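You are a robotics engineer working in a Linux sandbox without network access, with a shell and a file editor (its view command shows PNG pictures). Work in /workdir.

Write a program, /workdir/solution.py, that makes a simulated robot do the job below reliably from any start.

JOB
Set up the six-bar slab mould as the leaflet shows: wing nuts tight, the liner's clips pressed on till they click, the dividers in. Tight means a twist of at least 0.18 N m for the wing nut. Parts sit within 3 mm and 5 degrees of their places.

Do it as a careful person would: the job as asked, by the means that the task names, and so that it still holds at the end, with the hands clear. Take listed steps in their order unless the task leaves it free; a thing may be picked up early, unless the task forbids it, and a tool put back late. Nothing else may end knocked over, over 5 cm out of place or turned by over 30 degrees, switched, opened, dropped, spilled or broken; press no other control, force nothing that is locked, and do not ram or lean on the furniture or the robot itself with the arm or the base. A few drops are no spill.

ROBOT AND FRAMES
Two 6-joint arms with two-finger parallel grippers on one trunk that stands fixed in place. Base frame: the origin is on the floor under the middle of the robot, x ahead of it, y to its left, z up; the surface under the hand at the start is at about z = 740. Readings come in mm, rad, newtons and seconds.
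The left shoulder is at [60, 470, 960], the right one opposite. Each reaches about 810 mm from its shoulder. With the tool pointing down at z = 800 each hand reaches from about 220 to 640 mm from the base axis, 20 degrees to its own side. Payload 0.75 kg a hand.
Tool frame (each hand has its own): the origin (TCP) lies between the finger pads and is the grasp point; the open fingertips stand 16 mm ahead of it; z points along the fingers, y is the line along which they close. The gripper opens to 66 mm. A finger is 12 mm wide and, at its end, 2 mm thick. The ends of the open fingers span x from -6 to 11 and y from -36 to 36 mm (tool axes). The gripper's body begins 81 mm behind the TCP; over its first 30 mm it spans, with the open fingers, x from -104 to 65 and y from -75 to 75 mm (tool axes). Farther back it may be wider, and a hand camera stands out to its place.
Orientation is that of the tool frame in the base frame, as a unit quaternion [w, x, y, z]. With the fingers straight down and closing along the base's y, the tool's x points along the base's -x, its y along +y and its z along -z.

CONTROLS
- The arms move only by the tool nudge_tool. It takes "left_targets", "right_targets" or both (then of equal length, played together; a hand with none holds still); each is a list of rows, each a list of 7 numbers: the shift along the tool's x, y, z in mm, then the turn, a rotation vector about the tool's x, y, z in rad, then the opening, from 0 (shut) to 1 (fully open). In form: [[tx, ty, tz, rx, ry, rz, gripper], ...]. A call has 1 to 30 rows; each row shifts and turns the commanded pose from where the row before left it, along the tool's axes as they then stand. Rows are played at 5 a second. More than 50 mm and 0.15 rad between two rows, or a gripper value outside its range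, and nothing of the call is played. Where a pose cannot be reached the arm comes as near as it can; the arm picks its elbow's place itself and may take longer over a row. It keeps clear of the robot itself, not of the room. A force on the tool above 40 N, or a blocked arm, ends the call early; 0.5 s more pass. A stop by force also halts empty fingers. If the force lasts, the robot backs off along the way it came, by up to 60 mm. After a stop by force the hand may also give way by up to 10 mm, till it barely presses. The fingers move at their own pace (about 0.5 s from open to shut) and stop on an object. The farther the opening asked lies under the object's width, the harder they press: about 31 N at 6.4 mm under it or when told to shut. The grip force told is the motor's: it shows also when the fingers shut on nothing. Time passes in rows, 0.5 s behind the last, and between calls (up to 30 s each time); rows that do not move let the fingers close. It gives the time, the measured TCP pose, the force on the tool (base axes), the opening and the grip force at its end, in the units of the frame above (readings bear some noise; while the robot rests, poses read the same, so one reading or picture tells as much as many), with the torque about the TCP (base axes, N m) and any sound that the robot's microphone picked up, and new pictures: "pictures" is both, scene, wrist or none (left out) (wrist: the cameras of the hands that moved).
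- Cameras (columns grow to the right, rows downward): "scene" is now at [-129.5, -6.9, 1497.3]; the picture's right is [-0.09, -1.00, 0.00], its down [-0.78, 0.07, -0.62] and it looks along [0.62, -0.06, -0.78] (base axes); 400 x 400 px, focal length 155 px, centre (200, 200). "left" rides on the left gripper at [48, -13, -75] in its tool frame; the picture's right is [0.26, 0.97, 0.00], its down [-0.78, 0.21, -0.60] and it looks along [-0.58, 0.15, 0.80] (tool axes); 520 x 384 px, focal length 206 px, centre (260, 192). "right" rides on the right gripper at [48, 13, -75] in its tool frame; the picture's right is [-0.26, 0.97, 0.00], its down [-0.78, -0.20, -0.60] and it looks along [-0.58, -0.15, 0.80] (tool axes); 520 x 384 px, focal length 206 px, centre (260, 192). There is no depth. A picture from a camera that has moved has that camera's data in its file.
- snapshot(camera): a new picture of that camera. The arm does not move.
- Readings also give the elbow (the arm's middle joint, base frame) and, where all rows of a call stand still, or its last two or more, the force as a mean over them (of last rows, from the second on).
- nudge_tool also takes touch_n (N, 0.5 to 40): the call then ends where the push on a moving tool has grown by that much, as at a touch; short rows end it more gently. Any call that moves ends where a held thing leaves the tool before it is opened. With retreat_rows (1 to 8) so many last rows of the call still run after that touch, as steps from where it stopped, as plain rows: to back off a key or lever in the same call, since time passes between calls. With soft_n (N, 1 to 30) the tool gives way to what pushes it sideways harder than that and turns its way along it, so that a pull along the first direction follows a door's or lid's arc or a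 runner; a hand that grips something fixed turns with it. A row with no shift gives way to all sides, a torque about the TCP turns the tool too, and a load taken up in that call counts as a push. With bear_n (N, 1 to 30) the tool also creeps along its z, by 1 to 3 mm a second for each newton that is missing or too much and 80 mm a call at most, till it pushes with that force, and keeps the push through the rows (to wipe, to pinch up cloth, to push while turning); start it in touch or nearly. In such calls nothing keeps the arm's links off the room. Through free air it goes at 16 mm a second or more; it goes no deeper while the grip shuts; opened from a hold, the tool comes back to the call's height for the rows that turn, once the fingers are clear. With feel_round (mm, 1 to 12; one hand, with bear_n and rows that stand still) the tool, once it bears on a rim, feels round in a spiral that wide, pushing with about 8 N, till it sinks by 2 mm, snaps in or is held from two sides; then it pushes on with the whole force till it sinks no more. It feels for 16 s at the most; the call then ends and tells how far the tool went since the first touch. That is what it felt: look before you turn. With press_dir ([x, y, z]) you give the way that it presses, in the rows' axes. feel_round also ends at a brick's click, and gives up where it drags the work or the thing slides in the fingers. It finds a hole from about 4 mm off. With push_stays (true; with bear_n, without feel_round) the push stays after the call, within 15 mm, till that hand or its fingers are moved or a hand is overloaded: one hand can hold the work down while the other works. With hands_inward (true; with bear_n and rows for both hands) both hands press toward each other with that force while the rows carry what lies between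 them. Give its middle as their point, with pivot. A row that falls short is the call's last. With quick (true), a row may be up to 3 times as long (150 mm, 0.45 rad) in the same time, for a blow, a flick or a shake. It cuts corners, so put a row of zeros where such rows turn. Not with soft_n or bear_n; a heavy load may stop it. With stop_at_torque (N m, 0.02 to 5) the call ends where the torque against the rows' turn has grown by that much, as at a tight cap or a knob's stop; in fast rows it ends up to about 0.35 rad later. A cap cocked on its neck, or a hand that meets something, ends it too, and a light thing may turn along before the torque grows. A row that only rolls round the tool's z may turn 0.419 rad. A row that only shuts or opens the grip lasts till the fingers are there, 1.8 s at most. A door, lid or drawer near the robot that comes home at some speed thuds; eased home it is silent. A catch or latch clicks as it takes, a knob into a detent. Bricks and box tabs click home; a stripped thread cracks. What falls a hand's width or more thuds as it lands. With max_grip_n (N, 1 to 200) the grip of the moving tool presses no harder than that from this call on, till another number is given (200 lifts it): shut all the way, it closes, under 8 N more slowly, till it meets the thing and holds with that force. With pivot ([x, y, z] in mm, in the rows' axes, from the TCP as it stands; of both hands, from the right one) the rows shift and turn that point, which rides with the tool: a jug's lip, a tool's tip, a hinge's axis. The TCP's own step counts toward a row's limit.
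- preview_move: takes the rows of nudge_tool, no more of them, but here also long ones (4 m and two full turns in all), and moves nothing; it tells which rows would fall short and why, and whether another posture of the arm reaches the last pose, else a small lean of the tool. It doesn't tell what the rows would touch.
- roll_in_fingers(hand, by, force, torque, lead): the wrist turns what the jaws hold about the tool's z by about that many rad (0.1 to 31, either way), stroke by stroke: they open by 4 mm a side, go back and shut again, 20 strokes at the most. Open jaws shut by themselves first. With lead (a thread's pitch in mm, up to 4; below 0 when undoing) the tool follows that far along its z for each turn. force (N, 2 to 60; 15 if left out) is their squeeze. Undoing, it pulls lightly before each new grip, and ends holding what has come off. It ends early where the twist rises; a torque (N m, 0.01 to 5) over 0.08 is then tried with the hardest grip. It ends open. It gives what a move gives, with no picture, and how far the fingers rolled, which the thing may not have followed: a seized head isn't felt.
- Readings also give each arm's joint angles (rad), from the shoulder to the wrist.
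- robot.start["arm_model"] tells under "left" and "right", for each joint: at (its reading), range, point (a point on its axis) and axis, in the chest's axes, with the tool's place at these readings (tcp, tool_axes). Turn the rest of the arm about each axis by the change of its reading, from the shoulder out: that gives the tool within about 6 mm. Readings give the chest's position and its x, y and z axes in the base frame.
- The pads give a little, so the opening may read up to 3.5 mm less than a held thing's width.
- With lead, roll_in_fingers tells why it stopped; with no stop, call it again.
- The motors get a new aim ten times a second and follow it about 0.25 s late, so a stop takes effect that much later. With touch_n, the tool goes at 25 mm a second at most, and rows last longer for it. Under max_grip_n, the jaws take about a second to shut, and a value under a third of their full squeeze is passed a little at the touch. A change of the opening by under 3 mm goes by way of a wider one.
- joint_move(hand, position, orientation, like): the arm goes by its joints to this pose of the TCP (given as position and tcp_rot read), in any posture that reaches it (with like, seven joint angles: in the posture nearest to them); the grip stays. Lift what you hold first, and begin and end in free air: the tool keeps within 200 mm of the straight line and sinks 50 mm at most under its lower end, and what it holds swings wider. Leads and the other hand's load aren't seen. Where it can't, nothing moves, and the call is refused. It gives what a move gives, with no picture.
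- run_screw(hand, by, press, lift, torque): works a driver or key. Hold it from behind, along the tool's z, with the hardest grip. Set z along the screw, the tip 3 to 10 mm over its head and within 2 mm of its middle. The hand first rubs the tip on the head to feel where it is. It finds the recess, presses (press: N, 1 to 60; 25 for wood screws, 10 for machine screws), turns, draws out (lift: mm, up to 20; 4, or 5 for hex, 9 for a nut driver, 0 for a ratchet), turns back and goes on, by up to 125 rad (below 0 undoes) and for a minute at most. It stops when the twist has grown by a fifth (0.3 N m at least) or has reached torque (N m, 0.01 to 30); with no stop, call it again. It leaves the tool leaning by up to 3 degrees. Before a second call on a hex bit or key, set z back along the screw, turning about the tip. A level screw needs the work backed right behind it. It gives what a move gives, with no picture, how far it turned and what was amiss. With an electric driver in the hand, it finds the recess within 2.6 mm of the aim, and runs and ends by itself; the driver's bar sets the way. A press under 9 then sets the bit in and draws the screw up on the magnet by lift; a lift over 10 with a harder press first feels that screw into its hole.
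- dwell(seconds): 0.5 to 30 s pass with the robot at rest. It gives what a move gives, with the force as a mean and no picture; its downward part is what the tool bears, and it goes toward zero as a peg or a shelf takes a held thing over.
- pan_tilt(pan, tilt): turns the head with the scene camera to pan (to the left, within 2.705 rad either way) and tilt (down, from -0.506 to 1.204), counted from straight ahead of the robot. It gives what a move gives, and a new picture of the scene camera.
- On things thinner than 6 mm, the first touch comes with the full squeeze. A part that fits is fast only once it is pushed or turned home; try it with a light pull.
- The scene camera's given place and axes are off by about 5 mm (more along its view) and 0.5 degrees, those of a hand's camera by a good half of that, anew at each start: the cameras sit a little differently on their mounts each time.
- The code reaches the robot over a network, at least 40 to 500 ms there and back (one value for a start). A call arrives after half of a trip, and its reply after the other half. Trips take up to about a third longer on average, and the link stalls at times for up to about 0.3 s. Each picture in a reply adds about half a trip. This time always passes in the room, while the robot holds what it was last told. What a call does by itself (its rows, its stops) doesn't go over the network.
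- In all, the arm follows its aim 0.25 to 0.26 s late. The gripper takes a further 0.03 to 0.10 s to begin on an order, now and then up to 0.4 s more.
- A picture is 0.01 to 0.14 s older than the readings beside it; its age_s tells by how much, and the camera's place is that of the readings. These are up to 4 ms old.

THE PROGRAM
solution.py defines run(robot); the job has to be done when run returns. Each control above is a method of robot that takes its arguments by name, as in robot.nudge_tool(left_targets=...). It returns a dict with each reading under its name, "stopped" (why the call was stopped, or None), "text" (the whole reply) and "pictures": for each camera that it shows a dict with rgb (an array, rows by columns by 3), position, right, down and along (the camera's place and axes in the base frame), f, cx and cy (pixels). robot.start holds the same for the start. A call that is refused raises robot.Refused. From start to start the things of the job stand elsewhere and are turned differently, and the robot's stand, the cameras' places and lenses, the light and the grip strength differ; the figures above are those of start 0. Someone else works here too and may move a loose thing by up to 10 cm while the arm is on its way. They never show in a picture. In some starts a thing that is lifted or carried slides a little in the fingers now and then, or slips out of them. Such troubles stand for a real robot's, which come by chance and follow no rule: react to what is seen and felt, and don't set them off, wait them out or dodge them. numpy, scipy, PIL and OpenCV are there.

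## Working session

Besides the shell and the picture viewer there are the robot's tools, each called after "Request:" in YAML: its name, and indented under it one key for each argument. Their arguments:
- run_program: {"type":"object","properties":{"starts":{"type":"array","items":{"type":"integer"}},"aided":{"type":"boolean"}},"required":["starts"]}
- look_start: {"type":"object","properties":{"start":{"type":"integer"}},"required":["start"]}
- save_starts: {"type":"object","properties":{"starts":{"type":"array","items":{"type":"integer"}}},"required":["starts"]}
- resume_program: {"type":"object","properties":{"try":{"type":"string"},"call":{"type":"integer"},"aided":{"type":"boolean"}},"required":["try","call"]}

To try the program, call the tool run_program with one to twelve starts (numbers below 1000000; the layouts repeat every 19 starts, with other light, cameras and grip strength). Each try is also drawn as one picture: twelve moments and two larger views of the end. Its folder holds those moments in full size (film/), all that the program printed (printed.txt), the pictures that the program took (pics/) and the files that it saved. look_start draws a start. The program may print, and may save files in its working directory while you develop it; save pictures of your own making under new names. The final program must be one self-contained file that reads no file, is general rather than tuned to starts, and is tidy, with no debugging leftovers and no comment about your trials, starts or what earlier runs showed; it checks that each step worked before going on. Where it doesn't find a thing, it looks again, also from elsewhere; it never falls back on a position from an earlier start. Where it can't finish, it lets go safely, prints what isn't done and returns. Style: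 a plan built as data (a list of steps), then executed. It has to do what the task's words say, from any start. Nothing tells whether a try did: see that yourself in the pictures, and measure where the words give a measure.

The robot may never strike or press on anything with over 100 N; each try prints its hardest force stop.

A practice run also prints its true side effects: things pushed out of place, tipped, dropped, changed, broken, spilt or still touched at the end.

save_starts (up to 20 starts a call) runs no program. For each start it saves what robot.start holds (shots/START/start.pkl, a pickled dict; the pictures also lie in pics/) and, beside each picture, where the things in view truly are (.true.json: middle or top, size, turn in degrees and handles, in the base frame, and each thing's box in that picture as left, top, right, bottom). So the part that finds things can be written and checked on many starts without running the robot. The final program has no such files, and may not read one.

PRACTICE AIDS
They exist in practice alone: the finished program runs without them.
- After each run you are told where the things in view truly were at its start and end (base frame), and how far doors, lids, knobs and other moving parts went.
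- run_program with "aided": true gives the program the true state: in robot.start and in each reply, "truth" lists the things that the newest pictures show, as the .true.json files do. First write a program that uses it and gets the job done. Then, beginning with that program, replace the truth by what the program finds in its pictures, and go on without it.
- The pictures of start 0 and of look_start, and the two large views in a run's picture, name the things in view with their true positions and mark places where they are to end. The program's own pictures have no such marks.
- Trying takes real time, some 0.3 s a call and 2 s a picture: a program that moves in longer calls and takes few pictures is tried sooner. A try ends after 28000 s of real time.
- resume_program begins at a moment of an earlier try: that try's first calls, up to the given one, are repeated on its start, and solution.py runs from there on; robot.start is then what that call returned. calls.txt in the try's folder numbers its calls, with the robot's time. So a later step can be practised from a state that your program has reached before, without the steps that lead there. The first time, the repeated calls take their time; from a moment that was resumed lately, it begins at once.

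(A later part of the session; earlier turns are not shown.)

View /workdir/runs/003_start0/film.png

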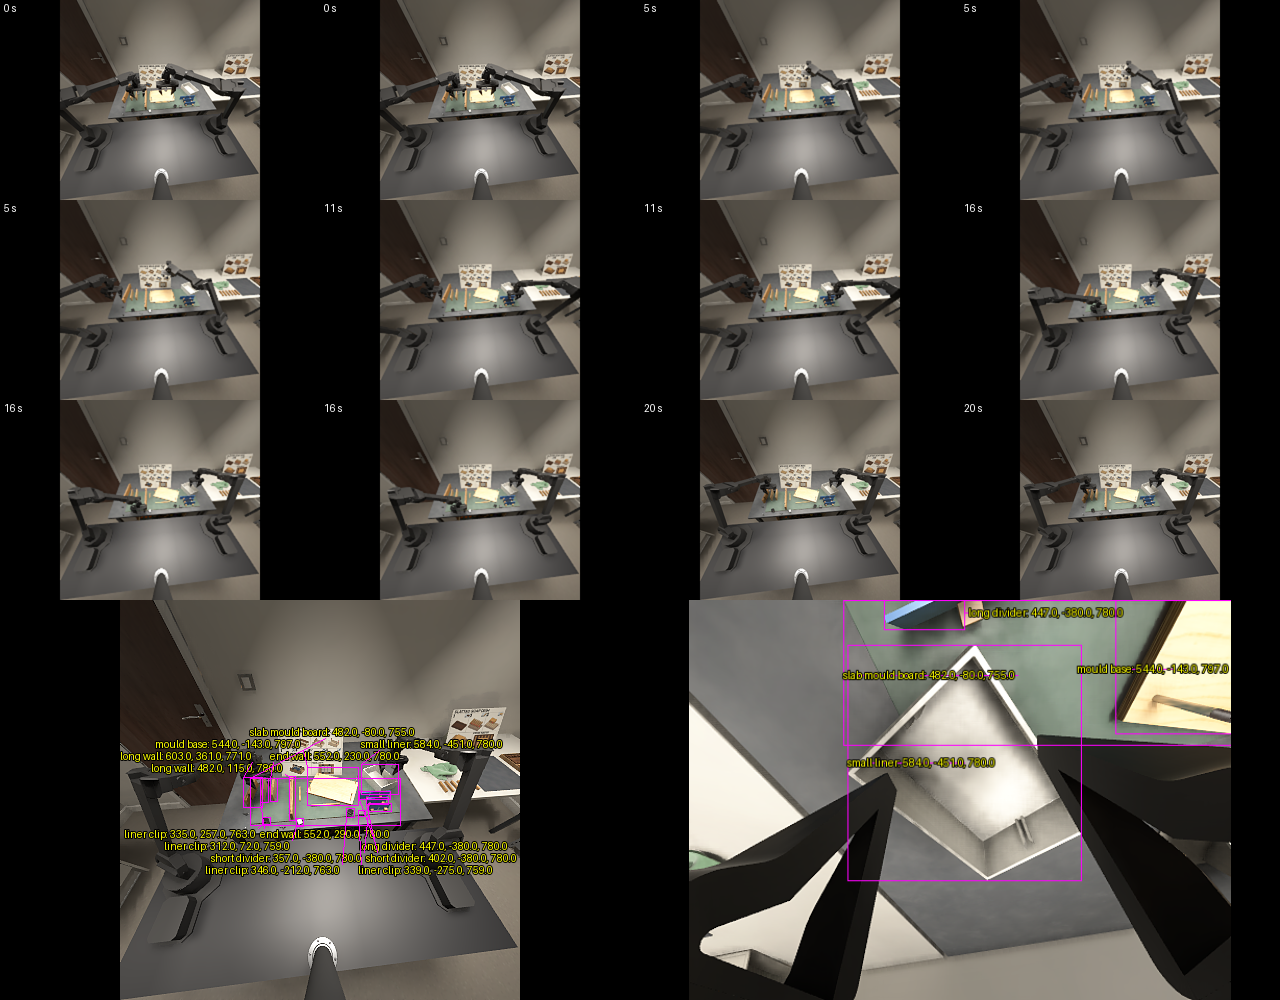

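```bash
cd /workdir; cat > mont.py <<'E'
import sys,cv2,numpy as np
def mont(files,out,cols=2,scale=1.8,flip=True):
    ims=[]
    for f in files:
        im=cv2.imread(f) if isinstance(f,str) else f
        if flip and im.shape[1]==520: im=im[::-1,::-1].copy()
        im=cv2.resize(im,None,fx=scale,fy=scale,interpolation=cv2.INTER_CUBIC)
        if isinstance(f,str): cv2.putText(im,f.split('/')[-1],(5,18),0,0.6,(0,255,255),2)
        ims.append(im)
    H=max(i.shape[0] for i in ims);W=max(i.shape[1] for i in ims)
    rows=(len(ims)+cols-1)//cols
    o=np.zeros((rows*H,cols*W,3),np.uint8)
    for k,i in enumerate(ims): o[k//cols*H:k//cols*H+i.shape[0],k%cols*W:k%cols*W+i.shape[1]]=i
    cv2.imwrite(out,o)
if __name__=='__main__':
    mont(sys.argv[4:],sys.argv[1],int(sys.argv[2]),float(sys.argv[3]))
E
P=runs/003_start0/pics; python3 mont.py v/a.png 2 1.9 $P/004_right.png $P/006_right.png $P/010_right.png $P/013_right.png;  python3 mont.py v/b.png 2 1.9 $P/018_right.png $P/022_left.png $P/025_left.png $P/027_left.png
```

```text
(no output)
```

View /workdir/v/a.png

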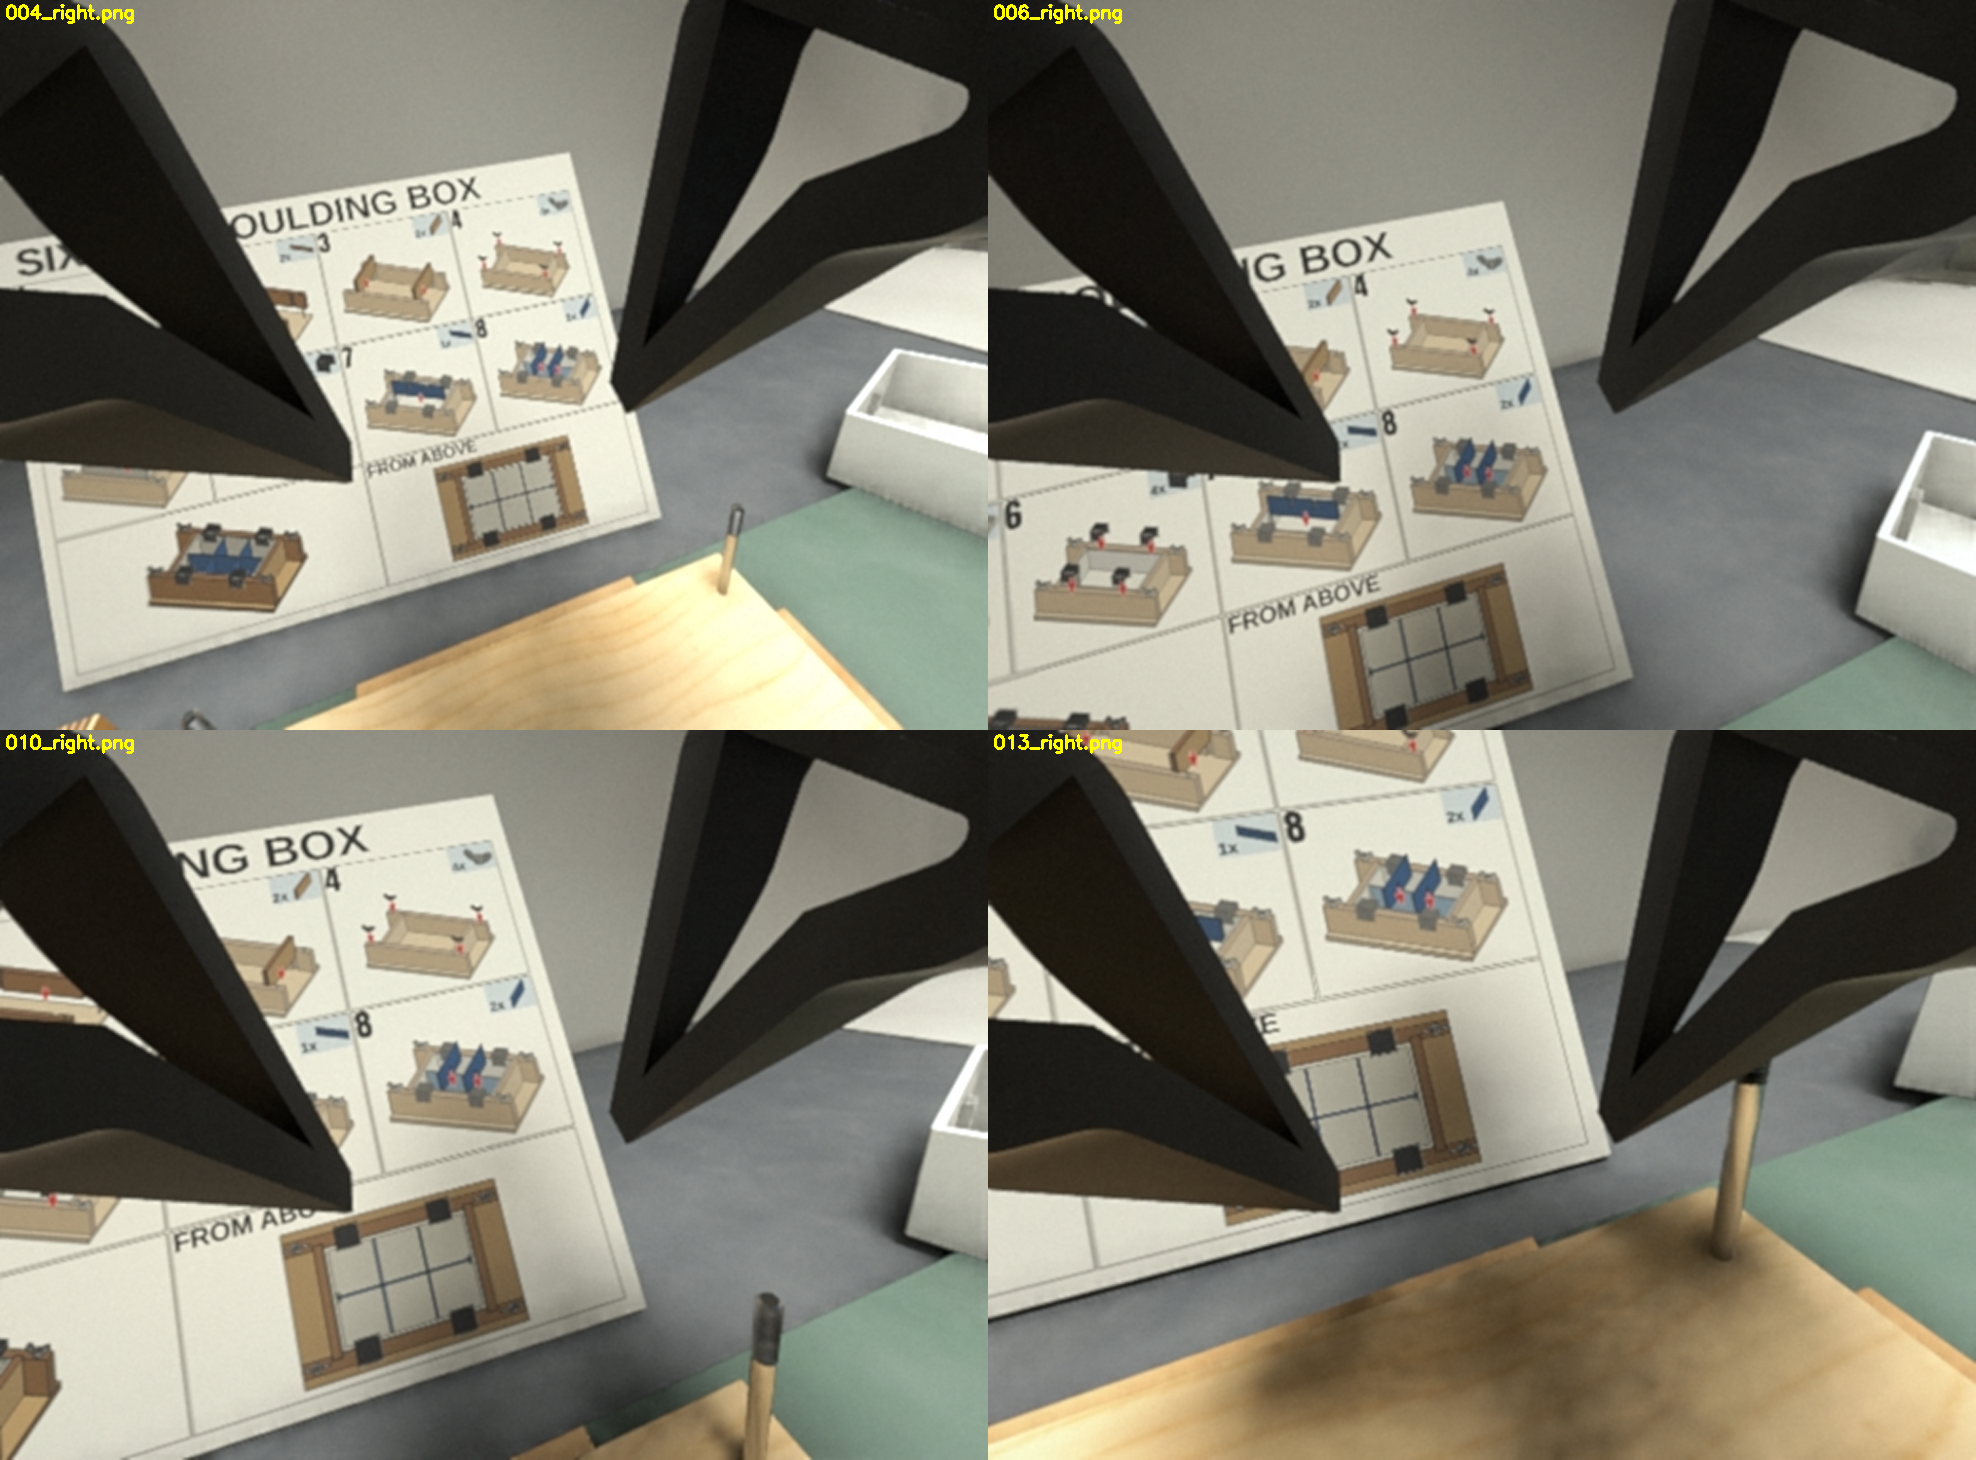

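View /workdir/v/b.png

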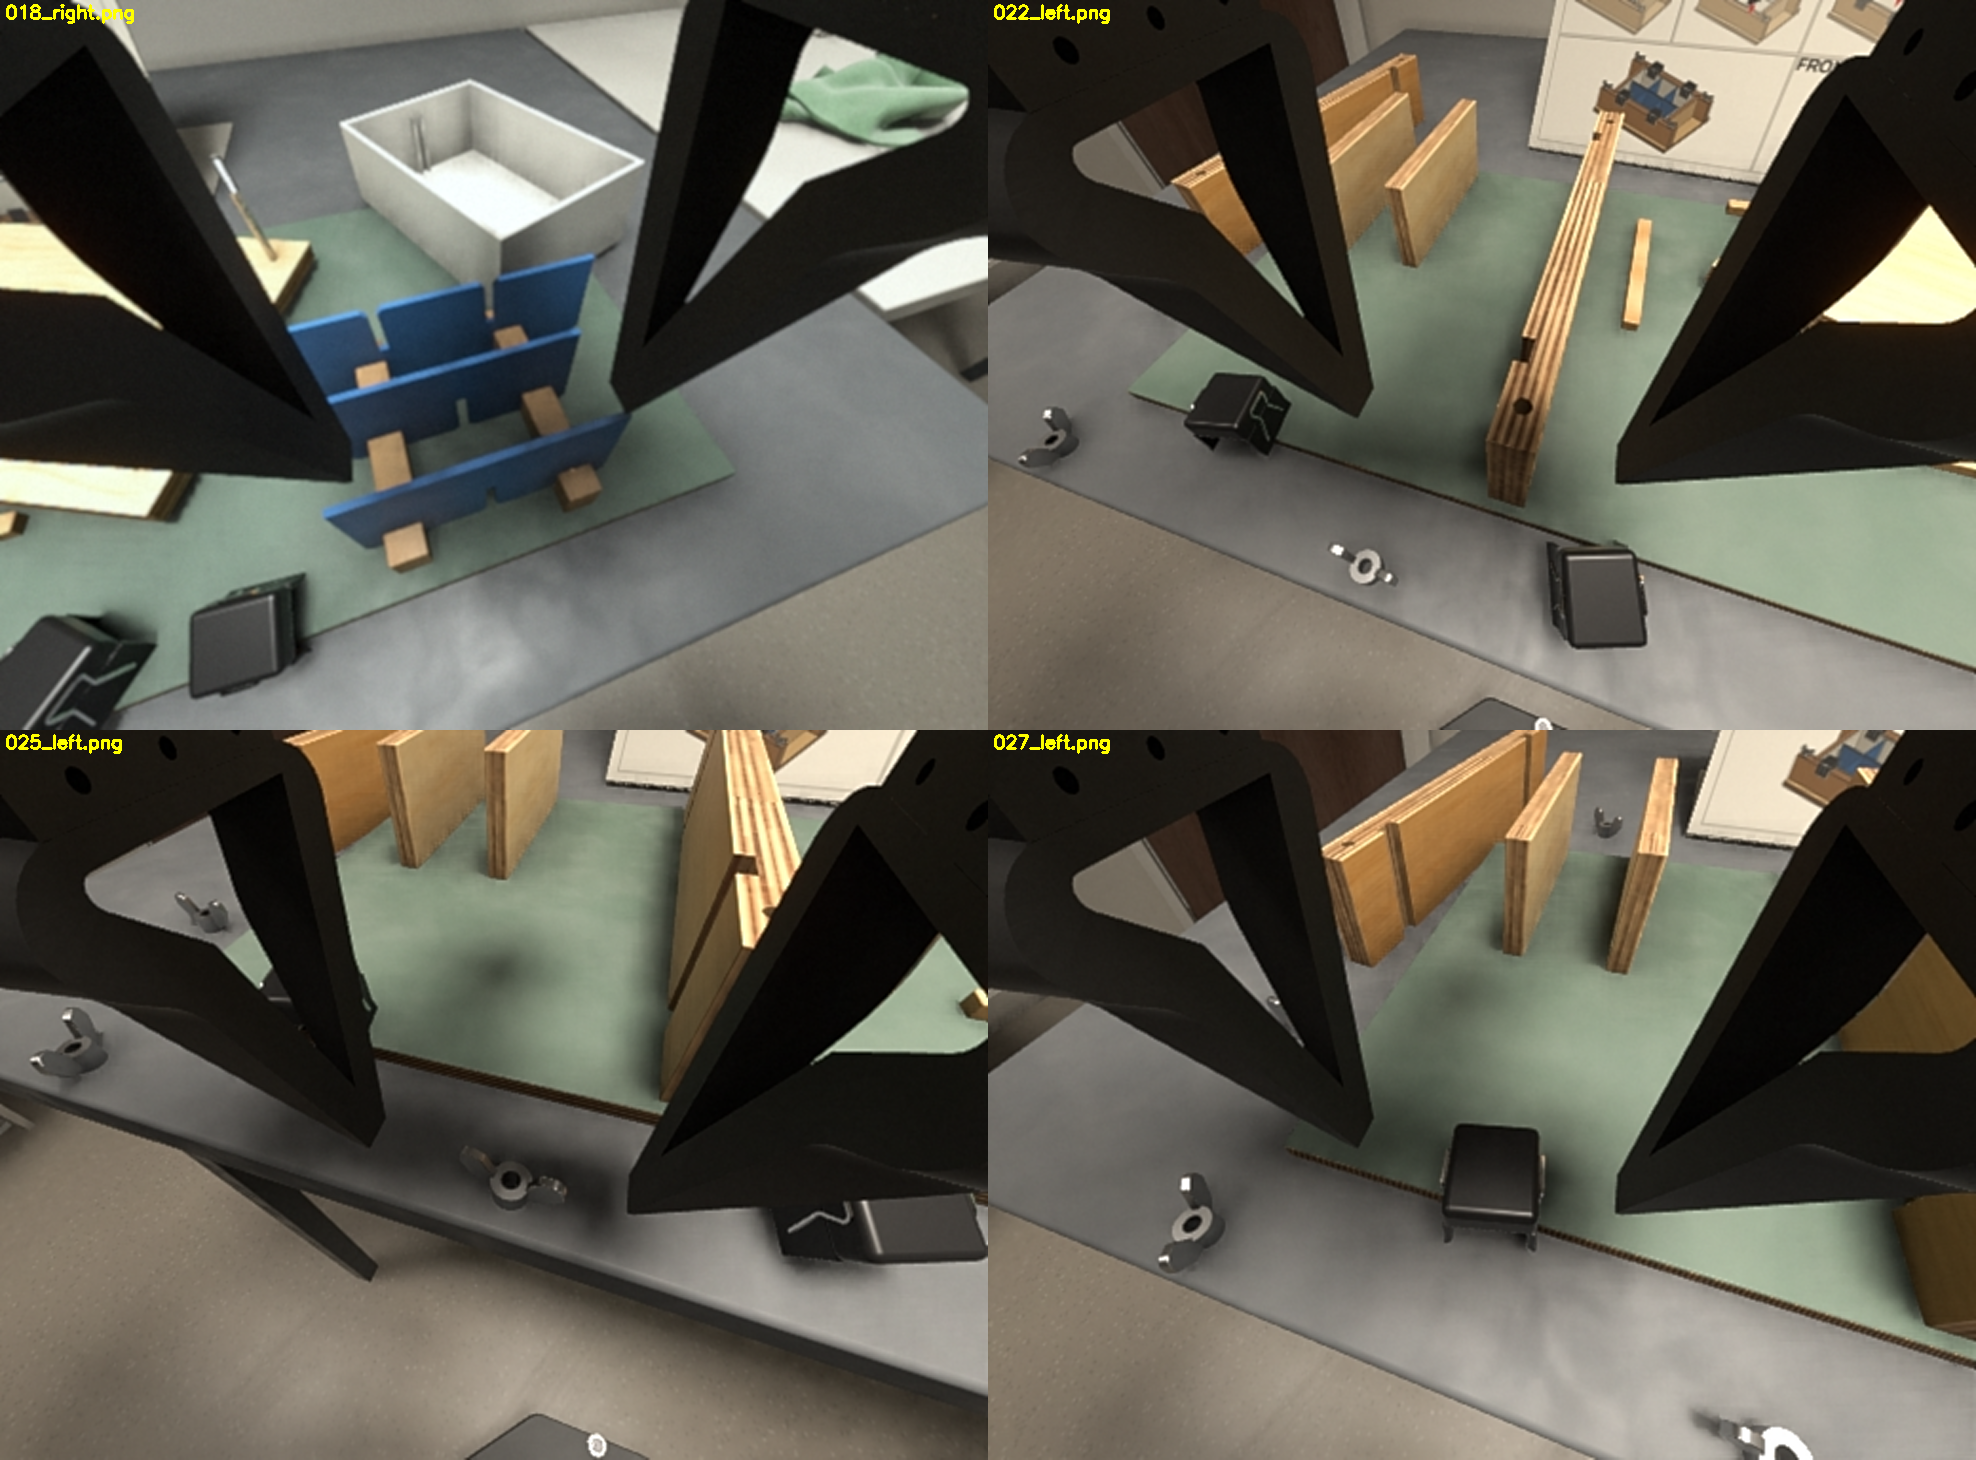

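```bash
cd /workdir; python3 - <<'E'
import pickle,json
L=pickle.load(open('runs/003_start0/log.pkl','rb'))
print(L[0].keys()); print(L[3].keys())
for k in (2,6):
  print(L[k]['text'][-300:])
  for t in L[k]['truth']: print(t)
print(L[3]['pictures']['right'].keys())
import glob
names={}
for f in sorted(glob.glob('shots/*/pics/*.true.json')):
    d=json.load(open(f))
    for t in d['things']:
        names.setdefault(t['name'],set()).add(tuple(t['size'])+tuple(t.keys()))
for n,v in names.items(): print(n,v)
for s in range(19):
    al={}
    for c in('scene','left','right'):
        for t in json.load(open(f'shots/{s}/pics/000_{c}.true.json'))['things']:
            al[(t['name'],tuple(t['centre']))]=t
    print(s,[(k[0][:6],k[1],v['yaw'],v['tilt']) for k,v in al.items() if k[0] in('mould base',) or v['tilt']>25], sum(k[0]=='wing nut' for k in al),sum(k[0]=='liner clip' for k in al))
E
```

```text
dict_keys(['stopped', 'text', 'time', 'left_position', 'left_tcp_rot', 'left_force', 'left_ft_torque', 'left_grip_width', 'left_grip_force', 'left_joint angles', 'left_elbow', 'right_position', 'right_tcp_rot', 'right_force', 'right_ft_torque', 'right_grip_width', 'right_grip_force', 'right_joint angles', 'right_elbow', 'chest position', 'chest axes', 'head pan, tilt', 'truth', 'pictures', 'arm_model'])
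dict_keys(['stopped', 'text', 'taken', 'truth', 'pictures'])
taken
{'name': 'long wall', 'centre': [482.0, 115.0, 780.0], 'size': [290.0, 18.0, 62.0], 'yaw': 0.0, 'tilt': 0, 'foot_top_z': [749.0, 811.0]}
{'name': 'end wall', 'centre': [552.0, 230.0, 780.0], 'size': [141.0, 12.0, 62.0], 'yaw': 0.0, 'tilt': 0, 'foot_top_z': [749.0, 811.0]}
{'name': 'long wall', 'centre': [603.0, 361.0, 771.0], 'size': [290.0, 18.0, 62.0], 'yaw': 172.0, 'tilt': 0, 'foot_top_z': [740.0, 802.0]}
{'name': 'end wall', 'centre': [552.0, 290.0, 780.0], 'size': [141.0, 12.0, 62.0], 'yaw': 0.0, 'tilt': 0, 'foot_top_z': [749.0, 811.0]}
{'name': 'small liner', 'centre': [584.0, -451.0, 780.0], 'size': [188.0, 128.0, 62.0], 'yaw': -159.0, 'tilt': 0, 'foot_top_z': [749.0, 811.0]}
{'name': 'long divider', 'centre': [447.0, -380.0, 780.0], 'size': [178.0, 3.0, 56.0], 'yaw': -90.0, 'tilt': 0, 'foot_top_z': [752.0, 808.0]}
{'name': 'short divider', 'centre': [402.0, -380.0, 780.0], 'size': [118.0, 3.0, 56.0], 'yaw': -90.0, 'tilt': 0, 'foot_top_z': [752.0, 808.0]}
{'name': 'short divider', 'centre': [357.0, -380.0, 780.0], 'size': [118.0, 3.0, 56.0], 'yaw': -90.0, 'tilt': 0, 'foot_top_z': [752.0, 808.0]}
{'name': 'wing nut', 'centre': [295.0, 356.0, 749.0], 'size': [35.0, 13.0, 18.0], 'yaw': 29.0, 'tilt': 0, 'foot_top_z': [740.0, 758.0]}
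{'name': 'wing nut', 'centre': [692.0, 262.0, 749.0], 'size': [35.0, 13.0, 18.0], 'yaw': -133.0, 'tilt': 0, 'foot_top_z': [740.0, 758.0]}
{'name': 'wing nut', 'centre': [399.0, 381.0, 749.0], 'size': [35.0, 13.0, 18.0], 'yaw': -94.0, 'tilt': 0, 'foot_top_z': [740.0, 758.0]}
{'name': 'wing nut', 'centre': [292.0, 166.0, 749.0], 'size': [35.0, 13.0, 18.0], 'yaw': -96.0, 'tilt': 0, 'foot_top_z': [740.0, 758.0]}
{'name': 'liner clip', 'centre': [335.0, 257.0, 763.0], 'size': [32.0, 32.0, 29.0], 'yaw': -168.0, 'tilt': 0, 'foot_top_z': [749.0, 778.0]}
{'name': 'liner clip', 'centre': [312.0, 72.0, 759.0], 'size': [32.0, 32.0, 29.0], 'yaw': 20.0, 'tilt': 19, 'foot_top_z': [740.0, 778.0]}
{'name': 'liner clip', 'centre': [339.0, -275.0, 759.0], 'size': [32.0, 32.0, 29.0], 'yaw': 85.0, 'tilt': 17, 'foot_top_z': [740.0, 777.0]}
{'name': 'liner clip', 'centre': [346.0, -212.0, 763.0], 'size': [32.0, 32.0, 29.0], 'yaw': 142.0, 'tilt': 0, 'foot_top_z': [749.0, 778.0]}
taken
{'name': 'long wall', 'centre': [482.0, 115.0, 780.0], 'size': [290.0, 18.0, 62.0], 'yaw': 0.0, 'tilt': 0, 'foot_top_z': [749.0, 811.0]}
{'name': 'end wall', 'centre': [552.0, 230.0, 780.0], 'size': [141.0, 12.0, 62.0], 'yaw': 0.0, 'tilt': 0, 'foot_top_z': [749.0, 811.0]}
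{'name': 'long wall', 'centre': [603.0, 361.0, 771.0], 'size': [290.0, 18.0, 62.0], 'yaw': 172.0, 'tilt': 0, 'foot_top_z': [740.0, 802.0]}
{'name': 'end wall', 'centre': [552.0, 290.0, 780.0], 'size': [141.0, 12.0, 62.0], 'yaw': 0.0, 'tilt': 0, 'foot_top_z': [749.0, 811.0]}
{'name': 'small liner', 'centre': [584.0, -451.0, 780.0], 'size': [188.0, 128.0, 62.0], 'yaw': -159.0, 'tilt': 0, 'foot_top_z': [749.0, 811.0]}
{'name': 'long divider', 'centre': [447.0, -380.0, 780.0], 'size': [178.0, 3.0, 56.0], 'yaw': -90.0, 'tilt': 0, 'foot_top_z': [752.0, 808.0]}
{'name': 'short divider', 'centre': [402.0, -380.0, 780.0], 'size': [118.0, 3.0, 56.0], 'yaw': -90.0, 'tilt': 0, 'foot_top_z': [752.0, 808.0]}
{'name': 'short divider', 'centre': [357.0, -380.0, 780.0], 'size': [118.0, 3.0, 56.0], 'yaw': -90.0, 'tilt': 0, 'foot_top_z': [752.0, 808.0]}
{'name': 'wing nut', 'centre': [295.0, 356.0, 749.0], 'size': [35.0, 13.0, 18.0], 'yaw': 29.0, 'tilt': 0, 'foot_top_z': [740.0, 758.0]}
{'name': 'wing nut', 'centre': [692.0, 262.0, 749.0], 'size': [35.0, 13.0, 18.0], 'yaw': -133.0, 'tilt': 0, 'foot_top_z': [740.0, 758.0]}
{'name': 'wing nut', 'centre': [399.0, 381.0, 749.0], 'size': [35.0, 13.0, 18.0], 'yaw': -94.0, 'tilt': 0, 'foot_top_z': [740.0, 758.0]}
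{'name': 'wing nut', 'centre': [292.0, 166.0, 749.0], 'size': [35.0, 13.0, 18.0], 'yaw': -96.0, 'tilt': 0, 'foot_top_z': [740.0, 758.0]}
{'name': 'liner clip', 'centre': [335.0, 257.0, 763.0], 'size': [32.0, 32.0, 29.0], 'yaw': -168.0, 'tilt': 0, 'foot_top_z': [749.0, 778.0]}
{'name': 'liner clip', 'centre': [312.0, 72.0, 759.0], 'size': [32.0, 32.0, 29.0], 'yaw': 19.0, 'tilt': 19, 'foot_top_z': [740.0, 778.0]}
{'name': 'liner clip', 'centre': [339.0, -275.0, 759.0], 'size': [32.0, 32.0, 29.0], 'yaw': 85.0, 'tilt': 17, 'foot_top_z': [740.0, 777.0]}
{'name': 'liner clip', 'centre': [346.0, -212.0, 763.0], 'size': [32.0, 32.0, 29.0], 'yaw': 142.0, 'tilt': 0, 'foot_top_z': [749.0, 778.0]}
dict_keys(['position', 'right', 'down', 'along', 'f', 'cx', 'cy', 'age_s', 'rgb'])
long wall {(290.0, 18.0, 62.0, 'name', 'centre', 'size', 'yaw', 'tilt', 'foot_top_z'), (290.0, 18.0, 62.0, 'name', 'centre', 'size', 'yaw', 'tilt', 'foot_top_z', 'box')}
end wall {(141.0, 12.0, 62.0, 'name', 'centre', 'size', 'yaw', 'tilt', 'foot_top_z'), (141.0, 12.0, 62.0, 'name', 'centre', 'size', 'yaw', 'tilt', 'foot_top_z', 'box')}
small liner {(188.0, 128.0, 62.0, 'name', 'centre', 'size', 'yaw', 'tilt', 'foot_top_z'), (188.0, 128.0, 62.0, 'name', 'centre', 'size', 'yaw', 'tilt', 'foot_top_z', 'box')}
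long divider {(178.0, 3.0, 56.0, 'name', 'centre', 'size', 'yaw', 'tilt', 'foot_top_z', 'box'), (178.0, 3.0, 56.0, 'name', 'centre', 'size', 'yaw', 'tilt', 'foot_top_z')}
short divider {(118.0, 3.0, 56.0, 'name', 'centre', 'size', 'yaw', 'tilt', 'foot_top_z', 'box'), (118.0, 3.0, 56.0, 'name', 'centre', 'size', 'yaw', 'tilt', 'foot_top_z')}
wing nut {(35.0, 13.0, 18.0, 'name', 'centre', 'size', 'yaw', 'tilt', 'foot_top_z', 'box'), (35.0, 13.0, 18.0, 'name', 'centre', 'size', 'yaw', 'tilt', 'foot_top_z')}
liner clip {(32.0, 32.0, 29.0, 'name', 'centre', 'size', 'yaw', 'tilt', 'foot_top_z', 'box'), (32.0, 32.0, 29.0, 'name', 'centre', 'size', 'yaw', 'tilt', 'foot_top_z')}
slab mould board {(850.0, 300.0, 30.0, 'name', 'centre', 'size', 'yaw', 'tilt', 'foot_top_z', 'box')}
mould base {(290.0, 190.0, 84.0, 'name', 'centre', 'size', 'yaw', 'tilt', 'foot_top_z', 'box')}
0 [] 3 4
1 [] 4 4
2 [] 4 4
3 [('long w', (653.0, 446.0, 754.0), -171.0, 95)] 3 4
4 [('wing n', (474.0, 405.0, 752.0), -104.0, 44)] 4 4
5 [] 4 4
6 [] 4 3
7 [] 3 4
8 [] 3 4
9 [] 3 4
10 [('wing n', (428.0, 469.0, 746.0), -176.0, 90)] 3 4
11 [] 3 4
12 [] 4 4
13 [] 4 4
14 [] 3 4
15 [] 3 4
16 [] 4 4
17 [] 4 4
18 [('wing n', (499.0, 459.0, 746.0), -150.0, 90), ('mould ', (522.0, 20.0, 791.0), -90.0, 0)] 3 4
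```

View /workdir/runs/002_start1/pics/000_right.png

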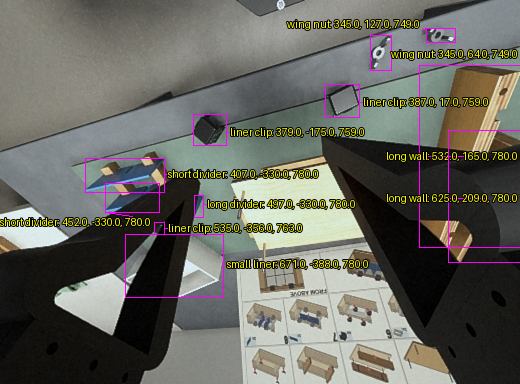

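```bash
cd /workdir; cat > kin.py <<'E'
import numpy as np
from scipy.spatial.transform import Rotation as Rot
def Rq(q): return Rot.from_quat([q[1],q[2],q[3],q[0]]).as_matrix()
def qR(R):
    q=Rot.from_matrix(R).as_quat(); return [float(q[3]),float(q[0]),float(q[1]),float(q[2])]
def rx(a): c,s=np.cos(a),np.sin(a); return np.array([[1,0,0],[0,c,-s],[0,s,c]])
def ry(a): c,s=np.cos(a),np.sin(a); return np.array([[c,0,s],[0,1,0],[-s,0,c]])
def rz(a): c,s=np.cos(a),np.sin(a); return np.array([[c,-s,0],[s,c,0],[0,0,1]])
DOWN=np.diag([-1.,1,-1])
def ori(yaw=0,pitch=0,roll=0):
    return rz(np.radians(yaw))@ry(-np.radians(pitch))@DOWN@rz(np.radians(roll))
SIDE={'left':1,'right':-1}
def fk(h,q):
    s=SIDE[h]
    R=rz(-s*q[0])@ry(q[1]); p=np.array([60,470*s,960.])+R@[60,0,300]
    R=R@ry(q[2]); p=p+R@[0,0,300]
    R=R@rz(-s*q[3])@ry(q[4])@rz(-s*q[5])
    return p+R@[0,0,200],R
def q6(r,h): q=list(r[h+'_joint angles']); return np.array(q[:2]+q[3:])
E
python3 - <<'E'
import re,ast,numpy as np
from kin import *
t=open('/workdir/runs/003_start0/printed.txt').read()
for h in('left','right'):
    P=[ast.literal_eval(x) for x in re.findall(h+r'_position: (.*)',t)]
    Q=[ast.literal_eval(x) for x in re.findall(h+r'_tcp_rot: (.*)',t)]
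    J=[ast.literal_eval(x) for x in re.findall(h+r'_joint angles: (.*)',t)]
    for p,q,j in zip(P,Q,J):
        pp,R=fk(h,j[:2]+j[3:]); print(h,np.round(R.T@(p-pp),1),np.round(Rot.from_matrix(R.T@Rq(q)).as_rotvec(),3),j)
E
```

```text
left [0.2 0.6 0.3] [-0.003 -0.    -0.001] [0.483, -0.14, 0.0, 1.948, 0.002, 1.353, 0.482]
left [-0.1  0.5 -0.3] [ 0.001 -0.001 -0.001] [0.483, -0.14, 0.0, 1.951, 0.002, 1.353, 0.48]
left [0.1 0.5 0.1] [0. 0. 0.] [0.482, -0.141, 0.0, 1.951, 0.002, 1.353, 0.48]
left [ 0.1  0.3 -0.4] [0. 0. 0.] [0.482, -0.141, 0.0, 1.953, 0.002, 1.351, 0.48]
left [ 0.2  0.4 -0.3] [0. 0. 0.] [0.482, -0.141, 0.0, 1.953, 0.002, 1.351, 0.48]
left [-0.   0.3 -0.7] [ 0.001 -0.002  0.   ] [0.482, -0.141, 0.0, 1.955, 0.002, 1.351, 0.48]
left [-0.   0.5 -0.1] [ 0.     0.    -0.002] [0.482, -0.143, 0.0, 1.955, 0.002, 1.351, 0.48]
left [ 0.   0.1 -0.6] [ 0.001 -0.002 -0.   ] [0.918, 0.436, 0.0, 1.639, 0.002, 1.094, 0.913]
left [ 0.   0.4 -0.4] [-0.    -0.    -0.002] [0.918, 0.428, 0.0, 1.96, 0.002, 0.782, 0.913]
left [-0.1  0.2 -0.8] [ 0.001 -0.002 -0.003] [0.663, 0.295, 0.0, 2.093, 0.002, 0.78, 0.661]
left [ 0.6  0.1 -0.1] [0.001 0.002 0.   ] [0.468, 0.469, 0.0, 1.473, 0.0, 1.22, 0.466]
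right [ 0.2 -0.8 -0.7] [-0.    -0.001  0.002] [1.058, 0.297, 0.0, 1.154, 0.002, 1.717, 1.052]
right [-0.5 -0.4 -0.9] [ 0.001 -0.001  0.002] [0.77, 0.838, 0.0, 0.649, -0.36, 1.319, 0.801]
right [-0.2  0.4 -0.8] [-0.002 -0.003 -0.   ] [0.611, 0.799, 0.0, 0.721, -0.365, 1.18, 0.684]
right [-0.1  0.2 -1. ] [-0.001 -0.001  0.   ] [0.618, 0.805, 0.0, 0.991, -0.435, 0.897, 0.812]
right [-0.  -0.1 -0.8] [-0.001 -0.001  0.001] [0.613, 0.929, 0.0, 0.983, -0.387, 0.859, 0.806]
right [ 0.5 -0.4 -0.1] [-0.    -0.001  0.001] [0.309, 0.03, 0.0, 2.199, -0.005, 0.927, 0.309]
right [ 0.   0.  -0.3] [0.    0.001 0.001] [0.047, 0.436, 0.0, 1.529, -0.003, 1.196, 0.049]
right [ 0.5 -0.  -0.2] [0.    0.001 0.001] [0.047, 0.44, 0.0, 1.524, -0.003, 1.197, 0.049]
right [ 0.1 -0.2 -1.2] [ 0.001 -0.001  0.003] [0.047, 0.442, 0.0, 1.524, -0.002, 1.197, 0.047]
right [ 0.2 -0.2 -0.9] [ 0.001 -0.001  0.003] [0.047, 0.442, 0.0, 1.522, -0.002, 1.197, 0.047]
right [ 0.  -0.3 -1. ] [ 0.001 -0.001  0.003] [0.047, 0.442, 0.0, 1.522, -0.002, 1.197, 0.047]
```

```bash
cd /workdir; cat >> kin.py <<'E'
LIM=np.array([[-3.054,3.054],[-1.815,1.2217],[0.035,3.106],[-3.054,3.054],[-1.8326,2.199],[-3.054,3.054]])
UP=np.hypot(60,300); BEND=np.arctan2(60,300)
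def ik(h,p,R,flip=False):
    s=SIDE[h]; w=np.asarray(p,float)-200*R[:,2]-[60,470*s,960.]
    d=np.linalg.norm(w)
    if d>UP+300-0.01: return None
    yaw=np.arctan2(w[1],w[0]); el=np.arctan2(np.hypot(w[0],w[1]),w[2])
    a=np.arccos((UP**2+d*d-300**2)/(2*UP*d)); b=np.pi-np.arccos((UP**2+300**2-d*d)/(2*UP*300))
    q1=el-a-BEND; q2=b+BEND
    M=(rz(yaw)@ry(q1+q2)).T@R
    q4=np.arccos(np.clip(M[2,2],-1,1)); a3=np.arctan2(M[1,2],M[0,2]); a5=np.arctan2(M[2,1],-M[2,0])
    if flip: q4=-q4; a3-=np.pi*np.sign(a3); a5-=np.pi*np.sign(a5)
    return np.array([-s*yaw,q1,q2,-s*a3,q4,-s*a5])
def q7(q): return [float(x) for x in (q[0],q[1],0,q[2],q[3],q[4],q[5])]
E
cat > solution.py <<'E'
import sys; sys.path.insert(0,'/workdir')
import numpy as np, pickle, time, os
from kin import *
def run(robot):
    log=[('start',None,robot.start)]
    T=time.time
    def call(name,**k):
        t=T()
        try: r=getattr(robot,name)(**k)
        except robot.Refused as e:
            print('refused',name,k,e); return None
        log.append((name,k,r)); r['real']=T()-t
        return r
    def show(r,h): print(r['time'],'real %.2f'%r['real'],r[h+'_position'],r[h+'_tcp_rot'],r[h+'_force'],r[h+'_joint angles'],r['stopped'])
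    def jm(h,p,R,snap=True):
        q=ik(h,p,R)
        if q is None: print('noik',h,p); return
        r=call('joint_move',hand=h,position=list(map(float,p)),orientation=qR(R),like=q7(q))
        if r is None: return
        print('JM',h,p,np.round(q,3)); show(r,h)
        r=call('nudge_tool',**{h+'_targets':[[0,0,0,0,0,0,1]]*2},pictures='wrist'); show(r,h)
        if not r['pictures']: r=call('snapshot',camera=h); print('snap',r['real'])
    jm('left',[380,250,950],ori(0,0))
    print(log[-1][2]['text'])
    for k in range(3): show(call('nudge_tool',left_targets=[[0,0,0,0,0,0,1]]),'left')
    print('dwell'); show(call('dwell',seconds=5),'left')
    for ax in range(3):
        print('axis',ax)
        for sg in (1,-1):
            for k in range(7):
                row=[0,0,0,0,0,0,1]; row[ax]=sg*2
                show(call('nudge_tool',left_targets=[row]),'left')
    for ax in (3,4,5):
        print('axis',ax)
        for sg in (1,-1):
            for k in range(4):
                row=[0,0,0,0,0,0,1]; row[ax]=sg*0.01
                show(call('nudge_tool',left_targets=[row]),'left')
    jm('right',[330,-250,950],ori(0,0))
    jm('left',[400,60,950],ori(0,0))
    jm('left',[400,60,900],ori(0,15))
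    jm('left',[400,100,950],ori(0,-20))
    jm('left',[450,100,900],ori(-45,0))
    jm('left',[450,100,900],ori(-90,0))
    jm('left',[480,50,900],ori(-90,30))
    jm('left',[520,50,900],ori(-45,40))
    jm('left',[540,150,900],ori(-135,0))
    jm('left',[540,200,900],ori(45,0))
    jm('left',[540,200,900],ori(90,0))
    jm('left',[380,330,950],ori(0,0))
    jm('right',[400,-100,950],ori(0,0))
    jm('right',[400,-100,900],ori(0,15))
    jm('right',[400,-150,950],ori(0,-20))
    jm('right',[450,-100,900],ori(45,0))
    jm('right',[450,-150,900],ori(90,0))
    jm('right',[480,-80,900],ori(90,30))
    jm('right',[520,-100,900],ori(45,40))
    jm('right',[540,-250,900],ori(135,0))
    jm('right',[540,-300,900],ori(-45,0))
    jm('right',[450,-330,900],ori(-90,0))
    jm('right',[560,-440,880],ori(20,0))
    jm('right',[560,-440,880],ori(110,0))
    pickle.dump(log,open('log.pkl','wb'))
E
python3 -c "
from kin import *
for h in SIDE:
  for f in (0,1):
    R=ori(30,20,10);p=np.array([400,100*SIDE[h],900]);q=ik(h,p,R,f);pp,RR=fk(h,q);print(q,np.abs(pp-p).max(),np.abs(RR-R).max())
"
```

```text
[ 0.96370096  0.5503933   1.34745497 -0.36923985  1.23566722  1.43403203] 1.4210854715202004e-14 1.6653345369377348e-16
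[ 0.96370096  0.5503933   1.34745497  2.7723528  -1.23566722 -1.70756062] 1.1368683772161603e-13 2.7755575615628914e-16
[ 0.87442805  0.37874585  1.63512182 -0.16378247  0.80510653  0.61979724] 1.1368683772161603e-13 2.220446049250313e-16
[ 0.87442805  0.37874585  1.63512182  2.97781019 -0.80510653 -2.52179542] 1.1368683772161603e-13 3.3306690738754696e-16
```

Request:
run_program:
  starts: [0]
  aided: true

```text
start 0: the program ran to its end; ended at 145 s after 120 calls; force stops 0; side effects: none; picture: runs/004_start0/film.png
truly, at the start (base frame, mm): long wall middle [482.0, 115.0, 780.0], turned 0.0 degrees; end wall middle [552.0, 230.0, 780.0], turned 0.0 degrees; long wall middle [603.0, 361.0, 771.0], turned 172.0 degrees; end wall middle [552.0, 290.0, 780.0], turned 0.0 degrees; small liner middle [584.0, -451.0, 780.0], turned -159.0 degrees; long divider middle [447.0, -380.0, 780.0], turned -90.0 degrees; short divider middle [402.0, -380.0, 780.0], turned -90.0 degrees; short divider middle [357.0, -380.0, 780.0], turned -90.0 degrees; wing nut middle [295.0, 356.0, 749.0], turned 29.0 degrees; wing nut middle [399.0, 381.0, 749.0], turned -94.0 degrees; wing nut middle [292.0, 166.0, 749.0], turned -96.0 degrees; liner clip middle [335.0, 257.0, 763.0], turned -168.0 degrees; liner clip middle [312.0, 72.0, 759.0], turned 20.0 degrees; liner clip middle [339.0, -275.0, 759.0], turned 85.0 degrees; liner clip middle [346.0, -212.0, 763.0], turned 142.0 degrees; slab mould board middle [482.0, -80.0, 755.0], turned -90.0 degrees
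truly, at the end (base frame, mm): long wall middle [482.0, 115.0, 780.0], turned 0.0 degrees; end wall middle [552.0, 230.0, 780.0], turned 0.0 degrees; long wall middle [603.0, 361.0, 771.0], turned 172.0 degrees; end wall middle [552.0, 290.0, 780.0], turned 0.0 degrees; small liner middle [584.0, -451.0, 780.0], turned -159.0 degrees; long divider middle [447.0, -380.0, 780.0], turned -90.0 degrees; short divider middle [402.0, -380.0, 780.0], turned -90.0 degrees; short divider middle [357.0, -380.0, 780.0], turned -90.0 degrees; wing nut middle [295.0, 356.0, 749.0], turned 29.0 degrees; wing nut middle [692.0, 262.0, 749.0], turned -133.0 degrees; wing nut middle [399.0, 381.0, 749.0], turned -94.0 degrees; wing nut middle [292.0, 166.0, 749.0], turned -96.0 degrees; liner clip middle [335.0, 257.0, 763.0], turned -168.0 degrees; liner clip middle [312.0, 72.0, 759.0], turned 20.0 degrees; liner clip middle [339.0, -275.0, 759.0], turned 85.0 degrees; liner clip middle [346.0, -212.0, 763.0], turned 142.0 degrees
[5.1, 3.6, -1.0] [0.693, 0.618, 0.0, 1.251, -0.002, 1.311, -0.88] None
JM right [480, -80, 900] [ 0.604  0.631  1.258  0.511  1.    -1.192]
123.6 real 0.79 [477.1, -80.3, 893.9] [-0.175, 0.685, -0.683, -0.182] [0.7, 0.9, 2.0] [0.609, 0.641, 0.0, 1.258, 0.501, 1.004, -1.189] None
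124.7 real 1.26 [476.9, -80.0, 893.8] [-0.175, 0.685, -0.683, -0.183] [1.0, 1.1, 2.2] [0.609, 0.641, 0.0, 1.258, 0.504, 1.002, -1.189] None
JM right [520, -100, 900] [ 0.647  0.505  1.553  0.229  0.4   -0.318]
126.3 real 1.33 [518.8, -104.8, 878.3] [0.296, -0.36, 0.876, 0.126] [5.9, 3.4, -2.0] [0.642, 0.541, 0.0, 1.55, 0.23, 0.41, -0.321] None
127.4 real 1.00 [518.8, -105.1, 878.7] [0.297, -0.361, 0.875, 0.125] [6.0, 3.4, -1.7] [0.642, 0.539, 0.0, 1.553, 0.225, 0.407, -0.319] None
JM right [540, -250, 900] [ 0.43   0.671  1.093  0.     1.378 -1.926]
129.7 real 1.13 [534.5, -250.0, 890.0] [0.009, 0.923, -0.384, -0.008] [-7.6, -2.4, -0.4] [0.435, 0.682, 0.0, 1.11, 0.0, 1.374, -1.92] None
130.8 real 0.93 [534.6, -250.1, 890.1] [0.009, 0.923, -0.384, -0.008] [-6.7, -3.6, 0.0] [0.435, 0.682, 0.0, 1.108, 0.0, 1.375, -1.92] None
JM right [540, -300, 900] [0.34  0.598 1.222 0.    1.321 1.126]
134.0 real 1.84 [536.5, -298.5, 881.7] [-0.013, 0.379, 0.925, -0.012] [8.9, 2.7, -0.1] [0.346, 0.634, 0.0, 1.223, 0.002, 1.319, 1.121] None
135.1 real 0.87 [536.2, -298.7, 881.6] [-0.013, 0.379, 0.925, -0.012] [8.0, 3.4, -0.8] [0.346, 0.634, 0.0, 1.225, 0.002, 1.318, 1.121] None
JM right [450, -330, 900] [0.345 0.293 1.726 0.    1.123 1.915]
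136.7 real 1.10 [448.1, -330.6, 888.3] [-0.007, 0.705, 0.709, -0.014] [5.7, 2.1, -1.0] [0.346, 0.325, 0.0, 1.723, 0.0, 1.126, 1.908] None
137.8 real 1.12 [447.7, -330.7, 888.6] [-0.007, 0.705, 0.709, -0.014] [4.8, 1.4, -1.6] [0.346, 0.323, 0.0, 1.724, 0.0, 1.126, 1.909] None
JM right [560, -440, 880] [ 0.06   0.59   1.307  0.     1.245 -0.289]
140.4 real 2.02 [553.3, -438.6, 870.4] [-0.014, -0.174, 0.985, 0.002] [-6.6, -0.2, 0.3] [0.065, 0.599, 0.0, 1.326, 0.0, 1.244, -0.288] None
141.5 real 1.02 [553.6, -438.6, 870.4] [-0.013, -0.174, 0.985, 0.002] [-7.4, -0.5, 0.1] [0.063, 0.599, 0.0, 1.325, 0.0, 1.244, -0.288] None
JM right [560, -440, 880] [ 0.06   0.59   1.307  0.     1.245 -1.86 ]
143.6 real 1.24 [554.8, -438.8, 870.9] [0.008, 0.819, -0.573, -0.01] [-4.5, 0.8, 1.0] [0.063, 0.602, 0.0, 1.319, -0.002, 1.244, -1.857] None
144.8 real 1.11 [554.9, -438.8, 870.8] [0.007, 0.82, -0.573, -0.009] [-4.0, 1.3, 0.5] [0.063, 0.602, 0.0, 1.319, -0.002, 1.244, -1.859] None
```

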